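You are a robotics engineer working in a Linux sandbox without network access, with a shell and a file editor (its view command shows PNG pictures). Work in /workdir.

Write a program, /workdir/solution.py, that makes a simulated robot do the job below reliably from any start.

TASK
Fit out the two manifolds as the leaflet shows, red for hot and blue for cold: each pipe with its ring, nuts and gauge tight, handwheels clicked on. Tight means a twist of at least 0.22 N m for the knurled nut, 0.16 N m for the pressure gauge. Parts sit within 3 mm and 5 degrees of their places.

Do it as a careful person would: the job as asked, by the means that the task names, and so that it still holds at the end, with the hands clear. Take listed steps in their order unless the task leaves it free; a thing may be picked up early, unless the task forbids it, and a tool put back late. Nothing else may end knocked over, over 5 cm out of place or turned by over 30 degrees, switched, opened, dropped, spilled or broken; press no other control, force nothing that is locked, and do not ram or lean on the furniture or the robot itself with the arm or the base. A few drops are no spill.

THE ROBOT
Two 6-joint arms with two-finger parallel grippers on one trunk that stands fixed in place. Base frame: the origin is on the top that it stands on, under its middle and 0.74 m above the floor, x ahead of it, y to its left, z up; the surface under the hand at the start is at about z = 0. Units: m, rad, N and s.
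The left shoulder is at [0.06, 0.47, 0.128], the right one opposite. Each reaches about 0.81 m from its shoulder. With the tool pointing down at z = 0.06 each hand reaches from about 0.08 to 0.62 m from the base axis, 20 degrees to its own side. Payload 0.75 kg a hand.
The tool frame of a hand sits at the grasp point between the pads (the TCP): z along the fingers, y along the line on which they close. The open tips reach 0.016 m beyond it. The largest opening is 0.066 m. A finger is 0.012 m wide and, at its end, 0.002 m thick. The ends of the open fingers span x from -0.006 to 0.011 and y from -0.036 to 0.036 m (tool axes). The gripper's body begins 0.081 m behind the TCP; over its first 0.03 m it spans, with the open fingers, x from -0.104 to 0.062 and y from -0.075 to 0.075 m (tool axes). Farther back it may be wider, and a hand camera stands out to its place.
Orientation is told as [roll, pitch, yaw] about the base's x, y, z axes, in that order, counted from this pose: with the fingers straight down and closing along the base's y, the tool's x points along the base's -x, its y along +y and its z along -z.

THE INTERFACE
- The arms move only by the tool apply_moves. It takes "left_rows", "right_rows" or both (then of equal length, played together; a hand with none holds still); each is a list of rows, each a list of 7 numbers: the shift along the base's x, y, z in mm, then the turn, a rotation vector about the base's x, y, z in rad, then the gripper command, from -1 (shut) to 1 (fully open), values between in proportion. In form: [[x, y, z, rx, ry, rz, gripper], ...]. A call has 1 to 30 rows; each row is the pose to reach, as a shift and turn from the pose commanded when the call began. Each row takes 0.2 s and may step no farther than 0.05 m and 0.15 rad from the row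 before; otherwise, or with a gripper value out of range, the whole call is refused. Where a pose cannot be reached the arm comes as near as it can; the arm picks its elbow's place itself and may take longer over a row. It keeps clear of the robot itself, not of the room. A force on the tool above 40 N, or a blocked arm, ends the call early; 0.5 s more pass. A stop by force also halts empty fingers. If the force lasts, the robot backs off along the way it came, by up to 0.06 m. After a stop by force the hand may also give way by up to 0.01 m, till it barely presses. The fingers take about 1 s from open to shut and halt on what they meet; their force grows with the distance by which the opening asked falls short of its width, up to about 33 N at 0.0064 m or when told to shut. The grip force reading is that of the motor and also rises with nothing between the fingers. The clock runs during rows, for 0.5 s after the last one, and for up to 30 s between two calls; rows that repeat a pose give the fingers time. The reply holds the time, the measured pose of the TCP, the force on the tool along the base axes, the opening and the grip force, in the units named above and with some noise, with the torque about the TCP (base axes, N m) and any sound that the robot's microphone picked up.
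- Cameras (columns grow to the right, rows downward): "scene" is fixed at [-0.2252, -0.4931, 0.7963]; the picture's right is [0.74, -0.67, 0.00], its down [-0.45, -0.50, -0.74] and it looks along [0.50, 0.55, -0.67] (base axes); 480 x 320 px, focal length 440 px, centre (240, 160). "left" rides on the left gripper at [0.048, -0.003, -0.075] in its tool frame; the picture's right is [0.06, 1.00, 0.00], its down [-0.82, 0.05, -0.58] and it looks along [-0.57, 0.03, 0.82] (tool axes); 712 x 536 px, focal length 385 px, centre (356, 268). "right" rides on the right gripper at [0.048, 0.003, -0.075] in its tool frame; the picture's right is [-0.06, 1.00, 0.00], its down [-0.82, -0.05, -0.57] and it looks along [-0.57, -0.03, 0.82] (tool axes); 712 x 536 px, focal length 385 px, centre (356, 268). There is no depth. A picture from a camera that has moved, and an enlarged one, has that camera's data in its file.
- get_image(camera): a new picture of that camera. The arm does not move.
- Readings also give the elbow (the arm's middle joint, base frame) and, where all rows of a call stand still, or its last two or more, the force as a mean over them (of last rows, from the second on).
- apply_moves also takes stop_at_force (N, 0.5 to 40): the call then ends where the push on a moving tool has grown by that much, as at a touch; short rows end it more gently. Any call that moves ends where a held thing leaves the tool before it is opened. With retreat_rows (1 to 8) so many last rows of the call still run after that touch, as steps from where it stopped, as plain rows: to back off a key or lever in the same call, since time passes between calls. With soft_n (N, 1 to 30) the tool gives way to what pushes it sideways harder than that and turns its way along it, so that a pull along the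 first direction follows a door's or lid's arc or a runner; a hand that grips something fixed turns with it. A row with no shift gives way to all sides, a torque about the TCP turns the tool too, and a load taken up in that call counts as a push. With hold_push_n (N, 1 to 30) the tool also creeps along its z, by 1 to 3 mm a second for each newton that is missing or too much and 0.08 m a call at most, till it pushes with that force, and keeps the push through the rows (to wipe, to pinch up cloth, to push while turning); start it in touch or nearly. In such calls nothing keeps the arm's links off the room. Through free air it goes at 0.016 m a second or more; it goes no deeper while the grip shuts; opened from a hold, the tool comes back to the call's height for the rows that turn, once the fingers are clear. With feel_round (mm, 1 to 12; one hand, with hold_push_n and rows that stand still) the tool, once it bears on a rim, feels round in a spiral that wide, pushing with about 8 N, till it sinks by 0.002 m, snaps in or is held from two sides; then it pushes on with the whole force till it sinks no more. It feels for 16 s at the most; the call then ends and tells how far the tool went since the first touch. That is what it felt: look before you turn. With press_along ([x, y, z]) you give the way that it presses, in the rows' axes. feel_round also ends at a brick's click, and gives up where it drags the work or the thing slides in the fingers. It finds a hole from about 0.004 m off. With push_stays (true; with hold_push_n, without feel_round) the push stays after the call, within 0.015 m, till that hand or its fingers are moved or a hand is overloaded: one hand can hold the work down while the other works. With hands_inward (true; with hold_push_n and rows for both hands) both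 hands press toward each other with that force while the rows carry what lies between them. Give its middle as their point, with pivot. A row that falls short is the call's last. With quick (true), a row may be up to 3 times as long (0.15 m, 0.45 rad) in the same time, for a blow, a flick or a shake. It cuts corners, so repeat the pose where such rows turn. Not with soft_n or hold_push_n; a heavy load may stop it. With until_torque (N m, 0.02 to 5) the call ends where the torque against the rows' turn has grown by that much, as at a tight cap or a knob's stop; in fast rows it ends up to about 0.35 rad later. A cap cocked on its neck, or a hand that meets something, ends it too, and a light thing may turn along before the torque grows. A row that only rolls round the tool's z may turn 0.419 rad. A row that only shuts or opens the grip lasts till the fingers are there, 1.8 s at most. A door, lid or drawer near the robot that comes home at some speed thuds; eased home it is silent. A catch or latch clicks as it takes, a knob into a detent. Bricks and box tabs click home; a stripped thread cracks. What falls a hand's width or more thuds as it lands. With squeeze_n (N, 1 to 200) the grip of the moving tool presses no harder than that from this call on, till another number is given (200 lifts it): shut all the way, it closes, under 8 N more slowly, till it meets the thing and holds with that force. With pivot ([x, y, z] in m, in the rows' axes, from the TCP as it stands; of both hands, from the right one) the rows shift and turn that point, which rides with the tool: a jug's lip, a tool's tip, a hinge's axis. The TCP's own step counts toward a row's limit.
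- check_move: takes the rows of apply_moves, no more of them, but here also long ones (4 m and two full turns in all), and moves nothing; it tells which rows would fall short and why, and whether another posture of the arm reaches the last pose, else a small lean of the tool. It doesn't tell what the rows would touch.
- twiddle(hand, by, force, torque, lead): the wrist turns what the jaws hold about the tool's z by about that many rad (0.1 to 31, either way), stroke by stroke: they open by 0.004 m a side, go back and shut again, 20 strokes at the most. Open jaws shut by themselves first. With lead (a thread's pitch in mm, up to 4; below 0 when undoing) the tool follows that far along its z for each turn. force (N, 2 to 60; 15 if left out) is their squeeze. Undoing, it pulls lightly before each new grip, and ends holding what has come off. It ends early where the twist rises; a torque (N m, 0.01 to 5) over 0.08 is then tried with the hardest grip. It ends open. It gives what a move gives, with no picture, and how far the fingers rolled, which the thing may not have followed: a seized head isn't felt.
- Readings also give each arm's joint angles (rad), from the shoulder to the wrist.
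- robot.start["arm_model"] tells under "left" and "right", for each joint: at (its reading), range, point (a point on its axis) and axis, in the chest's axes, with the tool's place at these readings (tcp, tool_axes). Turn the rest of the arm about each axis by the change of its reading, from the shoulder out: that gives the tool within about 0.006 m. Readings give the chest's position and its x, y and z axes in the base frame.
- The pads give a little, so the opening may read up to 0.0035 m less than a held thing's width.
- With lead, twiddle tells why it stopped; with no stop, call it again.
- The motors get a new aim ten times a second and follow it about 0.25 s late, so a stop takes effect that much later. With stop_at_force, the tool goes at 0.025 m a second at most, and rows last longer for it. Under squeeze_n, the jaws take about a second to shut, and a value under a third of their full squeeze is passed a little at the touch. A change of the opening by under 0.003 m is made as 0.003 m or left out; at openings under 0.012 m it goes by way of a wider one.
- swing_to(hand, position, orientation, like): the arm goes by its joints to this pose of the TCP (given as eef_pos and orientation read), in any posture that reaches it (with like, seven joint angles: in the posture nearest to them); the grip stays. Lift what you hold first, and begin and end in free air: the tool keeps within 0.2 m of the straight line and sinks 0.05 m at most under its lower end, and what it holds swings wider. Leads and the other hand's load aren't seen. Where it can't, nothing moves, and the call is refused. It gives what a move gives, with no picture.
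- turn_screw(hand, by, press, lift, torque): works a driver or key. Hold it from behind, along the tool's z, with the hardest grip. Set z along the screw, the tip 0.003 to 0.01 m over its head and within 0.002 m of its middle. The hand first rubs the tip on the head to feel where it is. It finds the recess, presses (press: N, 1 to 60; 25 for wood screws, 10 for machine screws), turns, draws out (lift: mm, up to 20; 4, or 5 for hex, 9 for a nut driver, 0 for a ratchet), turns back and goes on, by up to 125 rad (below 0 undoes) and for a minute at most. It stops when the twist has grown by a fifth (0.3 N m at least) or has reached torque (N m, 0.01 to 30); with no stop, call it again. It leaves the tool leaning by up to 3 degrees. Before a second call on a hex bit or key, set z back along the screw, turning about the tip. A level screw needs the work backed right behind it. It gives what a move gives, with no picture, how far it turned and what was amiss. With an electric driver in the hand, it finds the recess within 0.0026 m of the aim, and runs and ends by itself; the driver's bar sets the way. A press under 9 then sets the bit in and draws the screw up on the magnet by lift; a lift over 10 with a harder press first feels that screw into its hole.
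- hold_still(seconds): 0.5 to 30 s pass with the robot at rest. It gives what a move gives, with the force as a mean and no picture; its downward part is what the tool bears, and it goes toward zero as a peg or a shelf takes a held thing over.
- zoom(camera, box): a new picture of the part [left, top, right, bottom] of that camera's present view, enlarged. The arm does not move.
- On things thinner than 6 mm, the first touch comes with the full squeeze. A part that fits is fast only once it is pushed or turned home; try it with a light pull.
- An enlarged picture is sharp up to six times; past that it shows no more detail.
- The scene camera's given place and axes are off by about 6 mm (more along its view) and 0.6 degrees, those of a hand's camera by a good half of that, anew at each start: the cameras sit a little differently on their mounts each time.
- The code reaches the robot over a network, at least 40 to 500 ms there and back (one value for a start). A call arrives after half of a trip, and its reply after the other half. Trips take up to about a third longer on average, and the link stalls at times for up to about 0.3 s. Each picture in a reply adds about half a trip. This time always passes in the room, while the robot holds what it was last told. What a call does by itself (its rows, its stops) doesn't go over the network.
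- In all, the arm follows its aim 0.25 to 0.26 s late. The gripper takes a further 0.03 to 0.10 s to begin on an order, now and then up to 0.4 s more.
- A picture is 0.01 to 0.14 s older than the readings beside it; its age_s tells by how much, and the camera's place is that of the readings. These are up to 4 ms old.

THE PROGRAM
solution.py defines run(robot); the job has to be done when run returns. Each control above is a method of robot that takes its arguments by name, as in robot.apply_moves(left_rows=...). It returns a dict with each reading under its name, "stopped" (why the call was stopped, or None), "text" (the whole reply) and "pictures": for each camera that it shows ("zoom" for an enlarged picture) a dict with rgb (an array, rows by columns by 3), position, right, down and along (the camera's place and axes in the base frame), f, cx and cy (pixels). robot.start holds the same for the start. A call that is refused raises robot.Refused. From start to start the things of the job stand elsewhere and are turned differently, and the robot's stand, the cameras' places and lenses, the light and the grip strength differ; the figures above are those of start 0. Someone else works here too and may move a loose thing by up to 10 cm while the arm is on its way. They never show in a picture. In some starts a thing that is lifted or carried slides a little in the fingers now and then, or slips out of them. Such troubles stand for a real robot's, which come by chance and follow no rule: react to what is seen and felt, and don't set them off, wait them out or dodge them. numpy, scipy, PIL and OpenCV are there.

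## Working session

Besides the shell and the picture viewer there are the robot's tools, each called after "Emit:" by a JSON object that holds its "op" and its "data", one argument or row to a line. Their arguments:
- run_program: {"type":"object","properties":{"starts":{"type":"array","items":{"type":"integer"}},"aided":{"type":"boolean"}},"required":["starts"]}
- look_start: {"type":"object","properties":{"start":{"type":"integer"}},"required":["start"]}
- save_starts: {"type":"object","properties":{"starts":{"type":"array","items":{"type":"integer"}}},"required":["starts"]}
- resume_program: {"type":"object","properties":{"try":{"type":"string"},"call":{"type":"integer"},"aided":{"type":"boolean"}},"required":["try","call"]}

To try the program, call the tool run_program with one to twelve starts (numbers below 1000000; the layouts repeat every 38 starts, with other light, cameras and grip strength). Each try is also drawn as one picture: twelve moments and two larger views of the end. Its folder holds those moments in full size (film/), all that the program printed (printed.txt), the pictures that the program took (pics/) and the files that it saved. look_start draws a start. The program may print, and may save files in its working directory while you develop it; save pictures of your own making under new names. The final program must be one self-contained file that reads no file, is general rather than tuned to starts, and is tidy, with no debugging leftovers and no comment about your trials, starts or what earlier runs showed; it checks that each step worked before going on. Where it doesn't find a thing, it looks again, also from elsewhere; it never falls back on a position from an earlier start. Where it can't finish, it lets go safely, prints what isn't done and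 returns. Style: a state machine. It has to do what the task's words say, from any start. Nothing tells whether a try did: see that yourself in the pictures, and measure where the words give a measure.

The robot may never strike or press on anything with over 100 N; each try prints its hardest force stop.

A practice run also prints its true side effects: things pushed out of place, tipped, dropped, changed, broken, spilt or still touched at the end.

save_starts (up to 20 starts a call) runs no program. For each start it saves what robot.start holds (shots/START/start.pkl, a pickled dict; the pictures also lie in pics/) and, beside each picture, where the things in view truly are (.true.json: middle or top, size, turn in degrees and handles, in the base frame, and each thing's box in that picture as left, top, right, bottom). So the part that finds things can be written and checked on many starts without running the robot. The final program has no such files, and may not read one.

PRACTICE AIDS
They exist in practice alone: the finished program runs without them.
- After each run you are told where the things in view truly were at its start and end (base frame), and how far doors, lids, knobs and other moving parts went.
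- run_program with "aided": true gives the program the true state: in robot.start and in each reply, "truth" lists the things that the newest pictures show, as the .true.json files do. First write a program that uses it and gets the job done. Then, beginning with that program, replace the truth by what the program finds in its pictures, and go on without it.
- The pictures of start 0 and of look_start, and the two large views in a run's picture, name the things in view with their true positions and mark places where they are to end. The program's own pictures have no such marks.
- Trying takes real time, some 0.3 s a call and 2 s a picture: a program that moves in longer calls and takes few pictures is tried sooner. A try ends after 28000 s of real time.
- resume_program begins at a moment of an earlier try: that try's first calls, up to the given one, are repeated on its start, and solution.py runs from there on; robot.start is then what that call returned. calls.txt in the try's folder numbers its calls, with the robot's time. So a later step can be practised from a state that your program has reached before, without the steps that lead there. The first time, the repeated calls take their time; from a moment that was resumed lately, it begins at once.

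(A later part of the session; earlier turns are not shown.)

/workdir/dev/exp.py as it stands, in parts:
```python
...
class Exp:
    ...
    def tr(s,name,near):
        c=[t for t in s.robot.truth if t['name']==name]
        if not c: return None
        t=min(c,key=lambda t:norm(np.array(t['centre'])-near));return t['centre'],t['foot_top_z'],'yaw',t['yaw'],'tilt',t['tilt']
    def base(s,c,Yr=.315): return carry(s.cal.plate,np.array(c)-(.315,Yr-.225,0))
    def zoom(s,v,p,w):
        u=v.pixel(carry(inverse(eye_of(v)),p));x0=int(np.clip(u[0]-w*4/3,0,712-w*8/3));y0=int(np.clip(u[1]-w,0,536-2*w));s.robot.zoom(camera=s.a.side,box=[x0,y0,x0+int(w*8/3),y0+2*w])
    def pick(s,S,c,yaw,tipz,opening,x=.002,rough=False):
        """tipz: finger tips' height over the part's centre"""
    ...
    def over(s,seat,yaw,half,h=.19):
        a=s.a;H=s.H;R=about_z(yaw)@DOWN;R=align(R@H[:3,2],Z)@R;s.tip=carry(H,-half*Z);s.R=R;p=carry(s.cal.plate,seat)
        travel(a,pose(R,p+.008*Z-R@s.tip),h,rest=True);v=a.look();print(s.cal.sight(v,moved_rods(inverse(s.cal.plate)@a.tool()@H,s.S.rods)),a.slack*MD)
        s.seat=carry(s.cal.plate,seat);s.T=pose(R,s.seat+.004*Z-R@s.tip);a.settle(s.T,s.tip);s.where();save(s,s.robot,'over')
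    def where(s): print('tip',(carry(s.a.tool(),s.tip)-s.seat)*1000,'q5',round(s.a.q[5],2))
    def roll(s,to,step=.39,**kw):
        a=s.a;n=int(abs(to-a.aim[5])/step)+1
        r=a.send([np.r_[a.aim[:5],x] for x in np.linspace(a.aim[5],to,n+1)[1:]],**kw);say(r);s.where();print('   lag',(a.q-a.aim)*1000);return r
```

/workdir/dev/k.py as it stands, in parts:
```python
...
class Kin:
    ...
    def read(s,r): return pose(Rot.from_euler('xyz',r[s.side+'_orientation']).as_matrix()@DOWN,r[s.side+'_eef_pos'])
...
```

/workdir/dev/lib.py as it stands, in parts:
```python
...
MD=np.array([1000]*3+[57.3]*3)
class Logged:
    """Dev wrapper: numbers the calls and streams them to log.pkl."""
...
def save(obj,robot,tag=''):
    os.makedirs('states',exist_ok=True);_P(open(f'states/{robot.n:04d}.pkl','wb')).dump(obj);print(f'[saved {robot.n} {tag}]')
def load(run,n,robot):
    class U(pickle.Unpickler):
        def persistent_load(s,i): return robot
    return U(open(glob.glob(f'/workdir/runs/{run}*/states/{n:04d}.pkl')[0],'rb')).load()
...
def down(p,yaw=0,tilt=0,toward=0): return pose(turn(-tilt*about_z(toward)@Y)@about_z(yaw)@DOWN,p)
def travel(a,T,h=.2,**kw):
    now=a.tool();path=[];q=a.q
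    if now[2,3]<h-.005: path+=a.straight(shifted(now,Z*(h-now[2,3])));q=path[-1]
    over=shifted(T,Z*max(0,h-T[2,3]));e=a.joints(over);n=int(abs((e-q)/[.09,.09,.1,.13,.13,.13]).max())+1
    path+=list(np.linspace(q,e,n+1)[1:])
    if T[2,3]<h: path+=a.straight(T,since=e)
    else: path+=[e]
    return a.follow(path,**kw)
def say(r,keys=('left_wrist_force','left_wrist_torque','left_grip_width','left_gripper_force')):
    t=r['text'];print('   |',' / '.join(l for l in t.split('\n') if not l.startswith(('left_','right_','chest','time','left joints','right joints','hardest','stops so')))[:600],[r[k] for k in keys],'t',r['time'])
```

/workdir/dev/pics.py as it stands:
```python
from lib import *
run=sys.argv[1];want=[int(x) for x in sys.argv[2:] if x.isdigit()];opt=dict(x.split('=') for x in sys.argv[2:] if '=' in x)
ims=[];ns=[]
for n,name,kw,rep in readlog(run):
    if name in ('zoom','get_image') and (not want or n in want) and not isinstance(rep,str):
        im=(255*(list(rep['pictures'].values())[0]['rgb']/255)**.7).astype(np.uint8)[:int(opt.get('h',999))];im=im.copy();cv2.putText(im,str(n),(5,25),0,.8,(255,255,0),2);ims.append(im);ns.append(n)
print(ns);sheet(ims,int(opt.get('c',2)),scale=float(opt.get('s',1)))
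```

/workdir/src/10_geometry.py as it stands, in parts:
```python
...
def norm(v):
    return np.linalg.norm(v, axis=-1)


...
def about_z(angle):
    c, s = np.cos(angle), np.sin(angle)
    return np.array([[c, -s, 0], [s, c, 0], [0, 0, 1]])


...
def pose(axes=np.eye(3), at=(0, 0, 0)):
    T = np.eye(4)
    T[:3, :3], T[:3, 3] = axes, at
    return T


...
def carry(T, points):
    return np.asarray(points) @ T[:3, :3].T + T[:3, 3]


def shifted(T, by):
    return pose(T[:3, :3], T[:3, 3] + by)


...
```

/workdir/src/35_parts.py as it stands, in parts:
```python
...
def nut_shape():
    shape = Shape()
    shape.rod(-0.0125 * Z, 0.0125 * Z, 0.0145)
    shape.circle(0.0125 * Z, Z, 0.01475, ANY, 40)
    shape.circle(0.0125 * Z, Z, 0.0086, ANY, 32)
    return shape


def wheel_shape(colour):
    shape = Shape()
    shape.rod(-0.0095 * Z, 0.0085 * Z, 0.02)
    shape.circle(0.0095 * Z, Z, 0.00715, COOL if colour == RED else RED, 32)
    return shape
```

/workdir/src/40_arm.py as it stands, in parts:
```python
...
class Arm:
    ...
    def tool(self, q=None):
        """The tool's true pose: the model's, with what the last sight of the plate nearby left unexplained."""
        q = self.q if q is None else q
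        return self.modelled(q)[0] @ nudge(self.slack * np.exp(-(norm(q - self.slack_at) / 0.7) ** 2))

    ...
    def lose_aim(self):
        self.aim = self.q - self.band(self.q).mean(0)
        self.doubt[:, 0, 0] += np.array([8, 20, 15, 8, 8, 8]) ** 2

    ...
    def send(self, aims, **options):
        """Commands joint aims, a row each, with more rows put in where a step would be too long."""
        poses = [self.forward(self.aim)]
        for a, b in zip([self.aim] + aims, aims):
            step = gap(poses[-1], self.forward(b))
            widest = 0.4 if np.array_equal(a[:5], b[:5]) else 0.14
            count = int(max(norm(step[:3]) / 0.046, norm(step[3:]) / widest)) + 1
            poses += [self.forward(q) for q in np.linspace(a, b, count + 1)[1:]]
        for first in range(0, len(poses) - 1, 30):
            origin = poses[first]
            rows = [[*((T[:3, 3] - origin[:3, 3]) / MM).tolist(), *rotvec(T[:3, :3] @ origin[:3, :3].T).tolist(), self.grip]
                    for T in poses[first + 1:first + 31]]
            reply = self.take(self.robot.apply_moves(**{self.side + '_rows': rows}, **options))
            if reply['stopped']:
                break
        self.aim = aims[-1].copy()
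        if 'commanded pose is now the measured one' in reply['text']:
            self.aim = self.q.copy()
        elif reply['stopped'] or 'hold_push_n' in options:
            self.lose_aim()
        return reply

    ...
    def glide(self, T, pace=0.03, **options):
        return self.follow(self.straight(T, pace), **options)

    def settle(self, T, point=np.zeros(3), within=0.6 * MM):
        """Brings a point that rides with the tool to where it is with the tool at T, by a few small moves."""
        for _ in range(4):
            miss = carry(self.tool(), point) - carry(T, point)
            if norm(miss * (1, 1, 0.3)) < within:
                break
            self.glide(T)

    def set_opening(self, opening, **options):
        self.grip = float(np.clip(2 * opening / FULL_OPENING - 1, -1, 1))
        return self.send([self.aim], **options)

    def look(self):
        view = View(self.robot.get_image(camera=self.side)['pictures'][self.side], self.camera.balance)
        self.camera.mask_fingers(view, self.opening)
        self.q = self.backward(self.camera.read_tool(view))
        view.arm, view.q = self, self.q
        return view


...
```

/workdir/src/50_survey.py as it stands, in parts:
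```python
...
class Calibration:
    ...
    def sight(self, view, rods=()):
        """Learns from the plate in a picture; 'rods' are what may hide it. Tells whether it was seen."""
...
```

Emit:
{"op": "resume_program", "data": {
  "try": "014_start0",
  "call": 118,
  "aided": true
}}

```text
start 0: the program crashed; ended at 193 s after 2 calls; force stops 0; side effects: none; picture: runs/015_start0/film.png
truly, at the start (base frame, m): pipe stub middle [0.265, 0.315, 0.044], turned -90.0 degrees; copper ring middle [0.214, 0.367, 0.005], turned -176.0 degrees; pipe stub middle [0.385, 0.315, 0.044], turned -90.0 degrees; copper ring middle [0.262, 0.271, 0.005], turned -174.0 degrees; pipe stub middle [0.445, 0.315, 0.044], turned -90.0 degrees; copper ring middle [0.099, 0.284, 0.005], turned 104.0 degrees; pipe stub middle [0.325, 0.315, 0.044], turned -90.0 degrees; copper ring middle [0.499, 0.126, 0.005], turned -166.0 degrees; knurled nut middle [0.114, -0.122, 0.013], turned -5.0 degrees; knurled nut middle [0.409, -0.127, 0.013], turned -133.0 degrees; knurled nut middle [0.167, -0.053, 0.013], turned -20.0 degrees; knurled nut middle [0.494, -0.293, 0.013], turned 101.0 degrees; valve handwheel middle [0.143, 0.104, 0.01], turned 97.0 degrees; valve handwheel middle [0.451, 0.021, 0.01], turned -101.0 degrees; pressure gauge middle [0.312, -0.114, 0.019], turned 99.0 degrees; subpanel cover middle [0.403, -0.46, 0.016], turned -180.0 degrees
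truly, at the end (base frame, m): pipe stub middle [0.361, 0.12, 0.1], turned -90.0 degrees; copper ring middle [0.262, 0.271, 0.005], turned -174.0 degrees; pipe stub middle [0.445, 0.315, 0.044], turned -90.0 degrees; copper ring middle [0.099, 0.284, 0.005], turned 104.0 degrees; pipe stub middle [0.325, 0.315, 0.044], turned -90.0 degrees; copper ring middle [0.499, 0.126, 0.005], turned -166.0 degrees; knurled nut middle [0.114, -0.122, 0.013], turned -5.0 degrees; knurled nut middle [0.409, -0.127, 0.013], turned -133.0 degrees; knurled nut middle [0.361, 0.12, 0.083], turned -80.0 degrees; knurled nut middle [0.494, -0.293, 0.013], turned 101.0 degrees; valve handwheel middle [0.143, 0.104, 0.01], turned 97.0 degrees; valve handwheel middle [0.451, 0.021, 0.01], turned -101.0 degrees; pressure gauge middle [0.312, -0.114, 0.019], turned 99.0 degrees; leaflet middle [0.634, 0.071, 0.133], turned -93.0 degrees; subpanel cover middle [0.403, -0.46, 0.016], turned -180.0 degrees; cable entry middle [0.225, -0.34, 0.017], turned -90.0 degrees
Traceback (most recent call last):
  File "solution.py", line 6, in run
    a.set_opening(.041);a.send([np.r_[a.aim[:5],-2.8]])
                        ~~~~~~^^^^^^^^^^^^^^^^^^^^^^^^^
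  File "/workdir/src/40_arm.py", line 172, in send
    reply = self.take(self.robot.apply_moves(**{self.side + '_rows': rows}, **options))
                      ~~~~~~~~~~~~~~~~~~~~~~^^^^^^^^^^^^^^^^^^^^^^^^^^^^^^^^^^^^^^^^^^
  File "/workdir/dev/lib.py", line 28, in call
    try: rep=getattr(s.r,name)(**kw)
             ~~~~~~~~~~~~~~~~~^^^^^^
Refused: row 1 steps farther than a row can; nothing moved
```

```bash
cd /workdir
python3 - <<'EOF'
p='src/40_arm.py';s=open(p).read()
s=s.replace("norm(step[3:]) / widest)) + 1","norm(step[3:]) / widest, abs(b - a).max() / 0.4)) + 1")
open(p,'w').write(s)
EOF
```

```text
(no output)
```

Emit:
{"op": "resume_program", "data": {
  "try": "014_start0",
  "call": 118,
  "aided": true
}}

```text
start 0: the program ran to its end; ended at 230 s after 34 calls; force stops 0; side effects: none; picture: runs/016_start0/film.png
truly, at the start (base frame, m): pipe stub middle [0.265, 0.315, 0.044], turned -90.0 degrees; copper ring middle [0.214, 0.367, 0.005], turned -176.0 degrees; pipe stub middle [0.385, 0.315, 0.044], turned -90.0 degrees; copper ring middle [0.262, 0.271, 0.005], turned -174.0 degrees; pipe stub middle [0.445, 0.315, 0.044], turned -90.0 degrees; copper ring middle [0.099, 0.284, 0.005], turned 104.0 degrees; pipe stub middle [0.325, 0.315, 0.044], turned -90.0 degrees; copper ring middle [0.499, 0.126, 0.005], turned -166.0 degrees; knurled nut middle [0.114, -0.122, 0.013], turned -5.0 degrees; knurled nut middle [0.409, -0.127, 0.013], turned -133.0 degrees; knurled nut middle [0.167, -0.053, 0.013], turned -20.0 degrees; knurled nut middle [0.494, -0.293, 0.013], turned 101.0 degrees; valve handwheel middle [0.143, 0.104, 0.01], turned 97.0 degrees; valve handwheel middle [0.451, 0.021, 0.01], turned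 -101.0 degrees; pressure gauge middle [0.312, -0.114, 0.019], turned 99.0 degrees; subpanel cover middle [0.403, -0.46, 0.016], turned -180.0 degrees
truly, at the end (base frame, m): pipe stub middle [0.361, 0.12, 0.1], turned -90.0 degrees; pipe stub middle [0.385, 0.315, 0.044], turned -90.0 degrees; copper ring middle [0.262, 0.271, 0.005], turned -174.0 degrees; pipe stub middle [0.445, 0.315, 0.044], turned -90.0 degrees; copper ring middle [0.099, 0.284, 0.005], turned 104.0 degrees; pipe stub middle [0.325, 0.315, 0.044], turned -90.0 degrees; copper ring middle [0.499, 0.126, 0.005], turned -166.0 degrees; knurled nut middle [0.114, -0.122, 0.013], turned -5.0 degrees; knurled nut middle [0.409, -0.127, 0.013], turned -133.0 degrees; knurled nut middle [0.361, 0.12, 0.082], turned 37.0 degrees; knurled nut middle [0.494, -0.293, 0.013], turned 101.0 degrees; valve handwheel middle [0.143, 0.104, 0.01], turned 97.0 degrees; valve handwheel middle [0.451, 0.021, 0.01], turned -101.0 degrees; pressure gauge middle [0.312, -0.114, 0.019], turned 99.0 degrees; leaflet middle [0.634, 0.071, 0.133], turned -93.0 degrees; subpanel cover middle [0.403, -0.46, 0.016], turned -180.0 degrees
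[-0.21 -0.32  1.2   0.1  -0.13  0.26]
   |  [[2.6, -4.0, -2.7], [0.08, -0.02, 0.02], 0.0312, 32.8] t 202.9
[saved 126 gripped]
   | stopped in row 14 (left hand): the torque grew by the amount asked; the commanded pose is now the measured one [[1.2, 7.2, 0.8], [-0.32, -0.05, -0.33], 0.0289, 33.0] t 206.7
tip [ 5.71  6.4  -3.1 ] q5 1.56
   lag [0. 0. 0. 0. 0. 0.]
([0.361, 0.12, 0.082], [0.07, 0.095], 'yaw', 36.0, 'tilt', 0)
[saved 128 stopped]
   |  [[2.0, 7.3, 1.3], [-0.22, -0.29, -0.25], 0.0283, 33.0] t 208.4
[0.16, 0.33, -0.05] -1.546 0.0281 None []
[0.42, 0.06, -0.12] -1.581 0.0277 None []
[0.2, 0.3, 0.05] -1.6 0.0274 None []
[0.25, 0.32, 0.14] -1.623 0.0272 None []
([0.361, 0.12, 0.082], [0.07, 0.095], 'yaw', 36.0, 'tilt', 0)
[0.49, 0.13, 0.05] -1.663 0.0266 None []
[0.21, 0.29, 0.18] -1.681 0.0264 None []
[0.43, 0.08, 0.12] -1.712 0.0262 None []
[0.26, 0.32, 0.3] -1.738 0.026 None []
([0.361, 0.12, 0.082], [0.07, 0.095], 'yaw', 36.0, 'tilt', 0)
[0.08, -0.11, 0.0] -1.787 0.0251 None []
[0.33, 0.2, -0.14] -1.824 0.0239 None []
[0.11, 0.0, 0.07] -1.85 0.0217 None []
[0.55, 0.37, 0.09] -1.873 0.0213 None []
([0.361, 0.12, 0.082], [0.07, 0.095], 'yaw', 37.0, 'tilt', 0)
[0.54, 0.35, 0.17] -1.899 0.0205 None []
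[0.54, 0.39, 0.22] -1.929 0.0201 None []
[-0.14, -0.4, 0.1] -1.963 0.0194 None []
[-0.03, -0.36, 0.35] -1.979 0.0192 None []
([0.361, 0.12, 0.082], [0.07, 0.095], 'yaw', 37.0, 'tilt', 0)
([0.361, 0.12, 0.082], [0.07, 0.095], 'yaw', 37.0, 'tilt', 0) ([0.361, 0.12, 0.1], [0.06, 0.14], 'yaw', -90.0, 'tilt', 0)
```

```bash
cd /workdir/dev; cut -c1-260 ../runs/016_start0/printed.txt | head -16
```

```text
[-0.21 -0.32  1.2   0.1  -0.13  0.26]
   |  [[2.6, -4.0, -2.7], [0.08, -0.02, 0.02], 0.0312, 32.8] t 202.9
[saved 126 gripped]
   | stopped in row 14 (left hand): the torque grew by the amount asked; the commanded pose is now the measured one [[1.2, 7.2, 0.8], [-0.32, -0.05, -0.33], 0.0289, 33.0] t 206.7
tip [ 5.71  6.4  -3.1 ] q5 1.56
   lag [0. 0. 0. 0. 0. 0.]
([0.361, 0.12, 0.082], [0.07, 0.095], 'yaw', 36.0, 'tilt', 0)
[saved 128 stopped]
   |  [[2.0, 7.3, 1.3], [-0.22, -0.29, -0.25], 0.0283, 33.0] t 208.4
[0.16, 0.33, -0.05] -1.546 0.0281 None []
[0.42, 0.06, -0.12] -1.581 0.0277 None []
[0.2, 0.3, 0.05] -1.6 0.0274 None []
[0.25, 0.32, 0.14] -1.623 0.0272 None []
([0.361, 0.12, 0.082], [0.07, 0.095], 'yaw', 36.0, 'tilt', 0)
[0.49, 0.13, 0.05] -1.663 0.0266 None []
[0.21, 0.29, 0.18] -1.681 0.0264 None []
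```

```bash
cd /workdir
cat > solution.py <<'EOF'
import sys;sys.path.insert(0,'/workdir/dev')
from exp import *
def run(robot):
    robot=Logged(robot,126);e=load('016_start0',126,robot);a=e.a;cal=e.cal;near=(.361,.12,.1);S=nut_shape()
    a.set_opening(.041);say(a.set_opening(0,squeeze_n=12))
    r=e.roll(2.8,.3,until_torque=.12);a.lose_aim();a.look();print(e.tr('knurled nut',near))
    a.set_opening(.043)
    T=pose(about_z(0.5)@DOWN,carry(cal.plate,(.046,.03,.089)));T=T@pose(at=(-.0035,0,0));a.glide(shifted(T,.012*Z));a.glide(T);a.settle(T);print(gap(T,a.tool())*MD)
    say(a.set_opening(0,squeeze_n=200));a.look();print(e.tr('knurled nut',near))
    save(e,robot,'regripped')
    for k in range(24):
        r=a.send([a.aim+[0,0,0,0,0,.02]]);a.look();print(r['left_wrist_torque'][2],round((a.aim-a.q)[5]*1000),round(a.q[5],3),r['left_grip_width'],r['stopped'],[l for l in r['text'].split('\n') if 'sound' in l or 'heard' in l],gap(T,a.tool())[:3]*1000,e.tr('knurled nut',near)[3])
    a.set_opening(.041);a.glide(shifted(a.tool(),.08*Z),rest=True);a.look();print(e.tr('knurled nut',near),e.tr('pipe stub',near))
    save(e,robot,'done')
EOF
```

```text
(no output)
```

Emit:
{"op": "resume_program", "data": {
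  "try": "016_start0",
  "call": 126,
  "aided": true
}}

```text
start 0: the program ran to its end; ended at 267 s after 65 calls; force stops 0; side effects: none; picture: runs/017_start0/film.png
truly, at the start (base frame, m): pipe stub middle [0.265, 0.315, 0.044], turned -90.0 degrees; copper ring middle [0.214, 0.367, 0.005], turned -176.0 degrees; pipe stub middle [0.385, 0.315, 0.044], turned -90.0 degrees; copper ring middle [0.262, 0.271, 0.005], turned -174.0 degrees; pipe stub middle [0.445, 0.315, 0.044], turned -90.0 degrees; copper ring middle [0.099, 0.284, 0.005], turned 104.0 degrees; pipe stub middle [0.325, 0.315, 0.044], turned -90.0 degrees; copper ring middle [0.499, 0.126, 0.005], turned -166.0 degrees; knurled nut middle [0.114, -0.122, 0.013], turned -5.0 degrees; knurled nut middle [0.409, -0.127, 0.013], turned -133.0 degrees; knurled nut middle [0.167, -0.053, 0.013], turned -20.0 degrees; knurled nut middle [0.494, -0.293, 0.013], turned 101.0 degrees; valve handwheel middle [0.143, 0.104, 0.01], turned 97.0 degrees; valve handwheel middle [0.451, 0.021, 0.01], turned -101.0 degrees; pressure gauge middle [0.312, -0.114, 0.019], turned 99.0 degrees; subpanel cover middle [0.403, -0.46, 0.016], turned -180.0 degrees
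truly, at the end (base frame, m): pipe stub middle [0.361, 0.12, 0.1], turned -90.0 degrees; pipe stub middle [0.385, 0.315, 0.044], turned -90.0 degrees; copper ring middle [0.262, 0.271, 0.005], turned -174.0 degrees; pipe stub middle [0.445, 0.315, 0.044], turned -90.0 degrees; copper ring middle [0.099, 0.284, 0.005], turned 104.0 degrees; pipe stub middle [0.325, 0.315, 0.044], turned -90.0 degrees; copper ring middle [0.499, 0.126, 0.005], turned -166.0 degrees; knurled nut middle [0.114, -0.122, 0.013], turned -5.0 degrees; knurled nut middle [0.409, -0.127, 0.013], turned -133.0 degrees; knurled nut middle [0.361, 0.12, 0.082], turned 31.0 degrees; knurled nut middle [0.494, -0.293, 0.013], turned 101.0 degrees; valve handwheel middle [0.143, 0.104, 0.01], turned 97.0 degrees; valve handwheel middle [0.451, 0.021, 0.01], turned -101.0 degrees; pressure gauge middle [0.312, -0.114, 0.019], turned 99.0 degrees; leaflet middle [0.634, 0.071, 0.133], turned -93.0 degrees; subpanel cover middle [0.403, -0.46, 0.016], turned -180.0 degrees
   |  [[7.9, -8.5, -0.1], [0.12, 0.26, 0.04], 0.0315, 9.8] t 205.6
   | stopped in row 18 (left hand): the torque grew by the amount asked; the commanded pose is now the measured one [[1.6, -1.1, 1.0], [-0.25, -0.15, -0.03], 0.0283, 8.8] t 210.7
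tip [ 9.26  2.35 -0.17] q5 2.1
   lag [0. 0. 0. 0. 0. 0.]
([0.361, 0.12, 0.082], [0.07, 0.095], 'yaw', 40.0, 'tilt', 0)
[ 1.2  -0.28  1.26  0.11 -0.15  0.2 ]
   |  [[-12.5, 12.7, 0.8], [-0.44, -0.37, 0.01], 0.0314, 33.2] t 229.2
([0.361, 0.12, 0.082], [0.07, 0.095], 'yaw', 40.0, 'tilt', 0)
[saved 140 regripped]
0.2 15 -1.276 0.0314 None [] [ 0.99 -0.12  0.83] 40.0
0.3 17 -1.259 0.0314 None [] [ 0.96 -0.26  1.01] 40.0
0.32 22 -1.243 0.0314 None [] [ 0.78 -0.43  0.89] 40.0
0.36 27 -1.229 0.0312 None [] [ 0.89 -0.08  0.87] 39.0
0.44 28 -1.209 0.0312 None [] [ 0.89 -0.36  0.84] 39.0
0.43 29 -1.191 0.0312 None [] [ 0.75 -0.53  0.79] 38.0
0.51 33 -1.175 0.0314 None [] [ 0.71 -0.46  0.88] 38.0
0.55 35 -1.157 0.0314 None [] [ 0.78 -0.43  0.88] 37.0
0.52 40 -1.141 0.0314 None [] [ 0.8  -0.67  0.85] 36.0
0.6 41 -1.122 0.0314 None [] [ 0.59 -0.85  0.89] 36.0
0.57 44 -1.106 0.0314 None [] [ 0.54 -0.93  0.77] 35.0
0.56 38 -1.08 0.0314 None [] [ 0.45 -1.03  0.82] 35.0
0.56 40 -1.062 0.0314 None [] [ 0.37 -0.89  0.77] 34.0
0.57 43 -1.044 0.0315 None [] [ 0.26 -1.21  0.74] 34.0
0.5 31 -1.013 0.0315 None [] [ 0.1  -1.15  0.78] 33.0
0.49 39 -1.0 0.0317 None [] [ 0.13 -1.4   0.64] 33.0
0.47 36 -0.977 0.0317 None [] [ 0.23 -1.26  0.9 ] 33.0
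0.52 34 -0.956 0.0317 None [] [ 0.05 -1.76  0.78] 32.0
0.47 32 -0.934 0.0319 None [] [ 0.32 -1.8   0.75] 32.0
0.46 26 -0.907 0.0319 None [] [ 0.14 -1.84  0.92] 32.0
0.45 31 -0.893 0.0319 None [] [ 0.42 -1.72  0.69] 32.0
0.43 29 -0.87 0.0319 None [] [ 0.34 -1.73  0.79] 31.0
0.43 25 -0.847 0.0319 None [] [ 0.53 -2.12  0.74] 31.0
0.37 24 -0.825 0.0321 None [] [ 0.65 -1.98  0.83] 31.0
([0.361, 0.12, 0.082], [0.07, 0.095], 'yaw', 31.0, 'tilt', 0) ([0.361, 0.12, 0.1], [0.06, 0.14], 'yaw', -90.0, 'tilt', 0)
[saved 191 done]
```

```bash
cd /workdir
cat > solution.py <<'EOF'
import sys;sys.path.insert(0,'/workdir/dev')
from exp import *
def run(robot):
    robot=Logged(robot,22);arms,cal,_=load('010_start0',22,robot);e=Exp(robot,arms,cal);a=e.a;near=(.361,.19,.1)
    a.glide(shifted(a.tool(),.03*Z))
    e.pick(wheel_shape(RED),e.base((.143,.104,.0095)),-1.2,-.004,.062,.003)
    e.over((.046,.1,.094),0,.0095,.16)
    for dz in (-.003,-.007,-.011,-.015,-.02,-.025,-.03,-.035):
        say(a.glide(shifted(e.T,(dz-.004)*Z),.008));e.where();a.look();print(e.tr('valve handwheel',near))
    a.set_opening(.056);a.glide(shifted(a.tool(),.05*Z),rest=True);a.look();print(e.tr('valve handwheel',near))
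    save(e,robot,'wheel on')
    c=e.base((.312,-.114,.019));h=np.arctan2(c[1]-.47,c[0]-.06);a.grip=1
    for tilt,dz in ((.9,.04),(.5,.06)):
        travel(a,down(c+dz*Z-.02*about_z(h)@X,h,tilt,h),.17,rest=True);v=a.look();cal.sight(v);e.zoom(v,c,110)
    save(e,robot,'gauge seen')
EOF
```

```text
(no output)
```

Emit:
{"op": "resume_program", "data": {
  "try": "010_start0",
  "call": 22,
  "aided": true
}}

```text
start 0: the program ran to its end; ended at 96 s after 37 calls; force stops 0; side effects: none; picture: runs/018_start0/film.png
truly, at the start (base frame, m): pipe stub middle [0.265, 0.315, 0.044], turned -90.0 degrees; copper ring middle [0.214, 0.367, 0.005], turned -176.0 degrees; pipe stub middle [0.385, 0.315, 0.044], turned -90.0 degrees; copper ring middle [0.262, 0.271, 0.005], turned -174.0 degrees; pipe stub middle [0.445, 0.315, 0.044], turned -90.0 degrees; copper ring middle [0.099, 0.284, 0.005], turned 104.0 degrees; pipe stub middle [0.325, 0.315, 0.044], turned -90.0 degrees; copper ring middle [0.499, 0.126, 0.005], turned -166.0 degrees; knurled nut middle [0.114, -0.122, 0.013], turned -5.0 degrees; knurled nut middle [0.409, -0.127, 0.013], turned -133.0 degrees; knurled nut middle [0.167, -0.053, 0.013], turned -20.0 degrees; knurled nut middle [0.494, -0.293, 0.013], turned 101.0 degrees; valve handwheel middle [0.143, 0.104, 0.01], turned 97.0 degrees; valve handwheel middle [0.451, 0.021, 0.01], turned -101.0 degrees; pressure gauge middle [0.312, -0.114, 0.019], turned 99.0 degrees; subpanel cover middle [0.403, -0.46, 0.016], turned -180.0 degrees
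truly, at the end (base frame, m): pipe stub middle [0.265, 0.315, 0.044], turned -90.0 degrees; copper ring middle [0.214, 0.367, 0.005], turned -176.0 degrees; copper ring middle [0.262, 0.271, 0.005], turned -174.0 degrees; copper ring middle [0.099, 0.284, 0.005], turned 104.0 degrees; pipe stub middle [0.325, 0.315, 0.044], turned -90.0 degrees; knurled nut middle [0.114, -0.122, 0.013], turned -5.0 degrees; knurled nut middle [0.409, -0.127, 0.013], turned -133.0 degrees; knurled nut middle [0.167, -0.053, 0.013], turned -20.0 degrees; knurled nut middle [0.494, -0.293, 0.013], turned 101.0 degrees; pressure gauge middle [0.312, -0.114, 0.019], turned 99.0 degrees; cable entry middle [0.225, -0.34, 0.017], turned -90.0 degrees; subpanel cover middle [0.403, -0.46, 0.016], turned -180.0 degrees; leaflet middle [0.634, 0.071, 0.133], turned -93.0 degrees; breaker schedule card middle [0.622, -0.405, 0.059], turned -90.0 degrees
fit 1.0 32 [-1.33  0.9  -0.26  0.   -0.    0.  ]
at [ 0.23  0.53 -0.55  0.05 -0.02  0.06]
[saved 27 before grip]
   |  [[2.3, -4.8, 8.3], [0.39, 0.26, 0.0], 0.0412, 32.1] t 55.0
   |  [[-0.7, 4.2, -7.0], [-0.29, -0.05, 0.01], 0.0412, 32.0] t 57.2
inhand 1.0 [ 0.2   0.61  0.44 -0.09 -0.02  0.  ] [ 2.81  0.   10.76] [  0.09   0.3  -57.3 ]
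[saved 31 held]
True [-0.63 -0.15 -0.94  0.05 -0.11 -0.13]
tip [0.29 0.01 3.82] q5 -0.68
[saved 34 over]
   |  [[2.2, -1.8, 5.8], [0.21, 0.24, 0.01], 0.0412, 32.5] t 66.6
tip [ 0.39 -0.32 -2.42] q5 -0.67
([0.36, 0.19, 0.102], [0.092, 0.111], 'yaw', 165.0, 'tilt', 0)
   |  [[1.5, -1.0, 6.4], [0.23, 0.17, -0.01], 0.0412, 32.6] t 68.2
tip [ 0.35 -0.07 -6.75] q5 -0.67
([0.361, 0.19, 0.097], [0.088, 0.107], 'yaw', 164.0, 'tilt', 0)
   |  [[2.3, -2.3, 5.6], [0.26, 0.21, 0.0], 0.0412, 32.7] t 69.8
tip [  0.44  -0.03 -10.66] q5 -0.67
([0.361, 0.19, 0.093], [0.084, 0.103], 'yaw', 164.0, 'tilt', 0)
   |  [[3.7, -2.9, 9.3], [0.31, 0.28, -0.03], 0.0412, 32.4] t 71.4
tip [  0.42  -0.04 -13.47] q5 -0.68
([0.361, 0.19, 0.091], [0.081, 0.1], 'yaw', 164.0, 'tilt', 0)
   |  [[4.7, -4.3, 18.4], [0.42, 0.42, -0.03], 0.0412, 32.3] t 73.0
tip [  0.93  -0.63 -13.7 ] q5 -0.67
([0.361, 0.19, 0.09], [0.081, 0.1], 'yaw', 164.0, 'tilt', 0)
   |  [[0.4, 0.3, 25.4], [0.49, 0.53, -0.01], 0.0412, 32.2] t 74.8
tip [  1.7  -0.6 -14.2] q5 -0.67
([0.361, 0.19, 0.09], [0.08, 0.1], 'yaw', 163.0, 'tilt', 1)
   | heard: snap [[-3.3, 4.4, 30.6], [0.7, 0.41, 0.04], 0.0407, 30.1] t 76.6
tip [  2.53  -0.44 -17.94] q5 -0.68
([0.361, 0.19, 0.09], [0.08, 0.099], 'yaw', 162.0, 'tilt', 1)
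   |  [[-8.2, 11.0, 26.9], [1.96, 0.44, -0.02], 0.0395, 25.9] t 78.6
tip [  4.09  -0.87 -29.  ] q5 -0.68
([0.361, 0.19, 0.09], [0.08, 0.099], 'yaw', 158.0, 'tilt', 0)
([0.361, 0.19, 0.09], [0.08, 0.099], 'yaw', 158.0, 'tilt', 0)
[saved 53 wheel on]
[saved 59 gauge seen]
```

```bash
cd /workdir/dev; python3 pics.py 018 c=4 s=.55 h=400
```

```text
[25, 30, 31, 33, 36, 38, 40, 42, 44, 46, 48, 50, 53, 55, 56, 58, 59]
```

View /workdir/v/a.png

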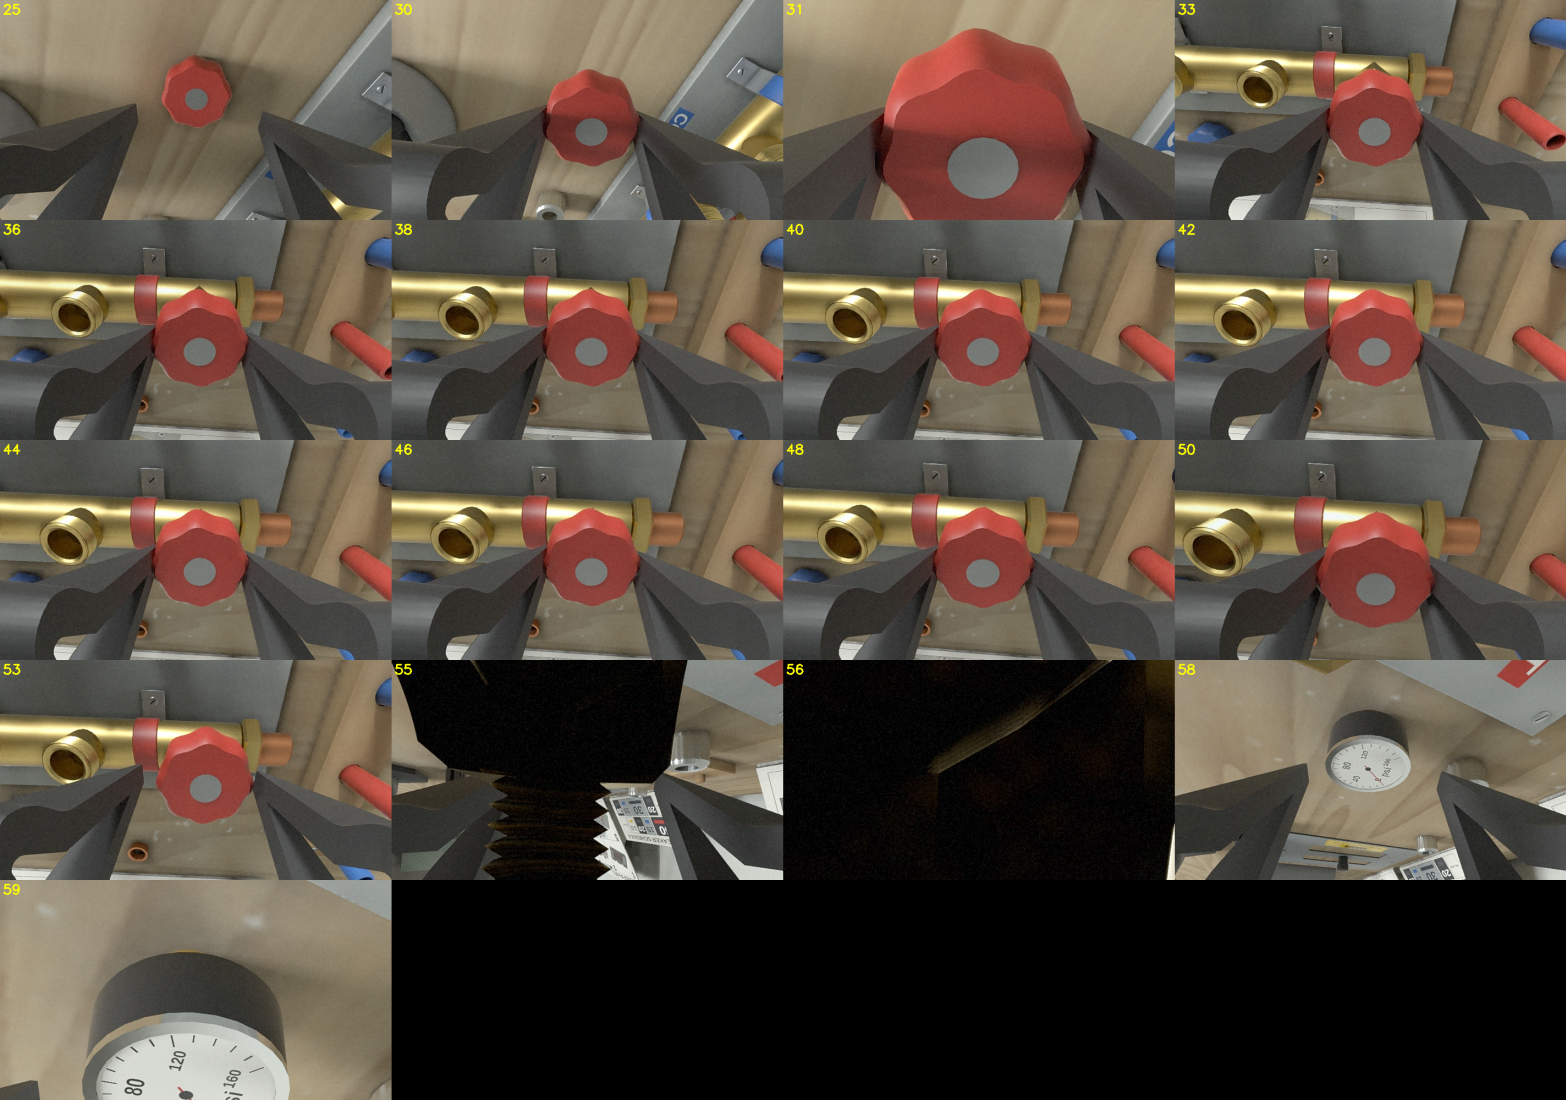

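```bash
cd /workdir; wc -l src/* dev/*; ls runs | tail -5
```

```text
     97 src/10_geometry.py
    173 src/20_vision.py
     92 src/30_fixture.py
     36 src/35_parts.py
    235 src/40_arm.py
     90 src/50_survey.py
      0 dev/__pycache__
     34 dev/align.py
     43 dev/ba.py
     13 dev/calls.py
     74 dev/edges.py
     30 dev/exp.py
     20 dev/fing.pkl
     54 dev/fing.py
     80 dev/geo.pkl
     67 dev/geo.py
     32 dev/k.py
     40 dev/kin.py
     28 dev/layouts.py
     73 dev/lib.py
     86 dev/obs.pkl
      7 dev/pics.py
     50 dev/poses.pkl
     50 dev/poses2.pkl
     48 dev/sfm.py
     11 dev/t1.py
      3 dev/t2.py
     25 dev/t3.py
     15 dev/t4.py
   1606 total
014_start0
015_start0
016_start0
017_start0
018_start0wc: dev/__pycache__: Is a directory
```

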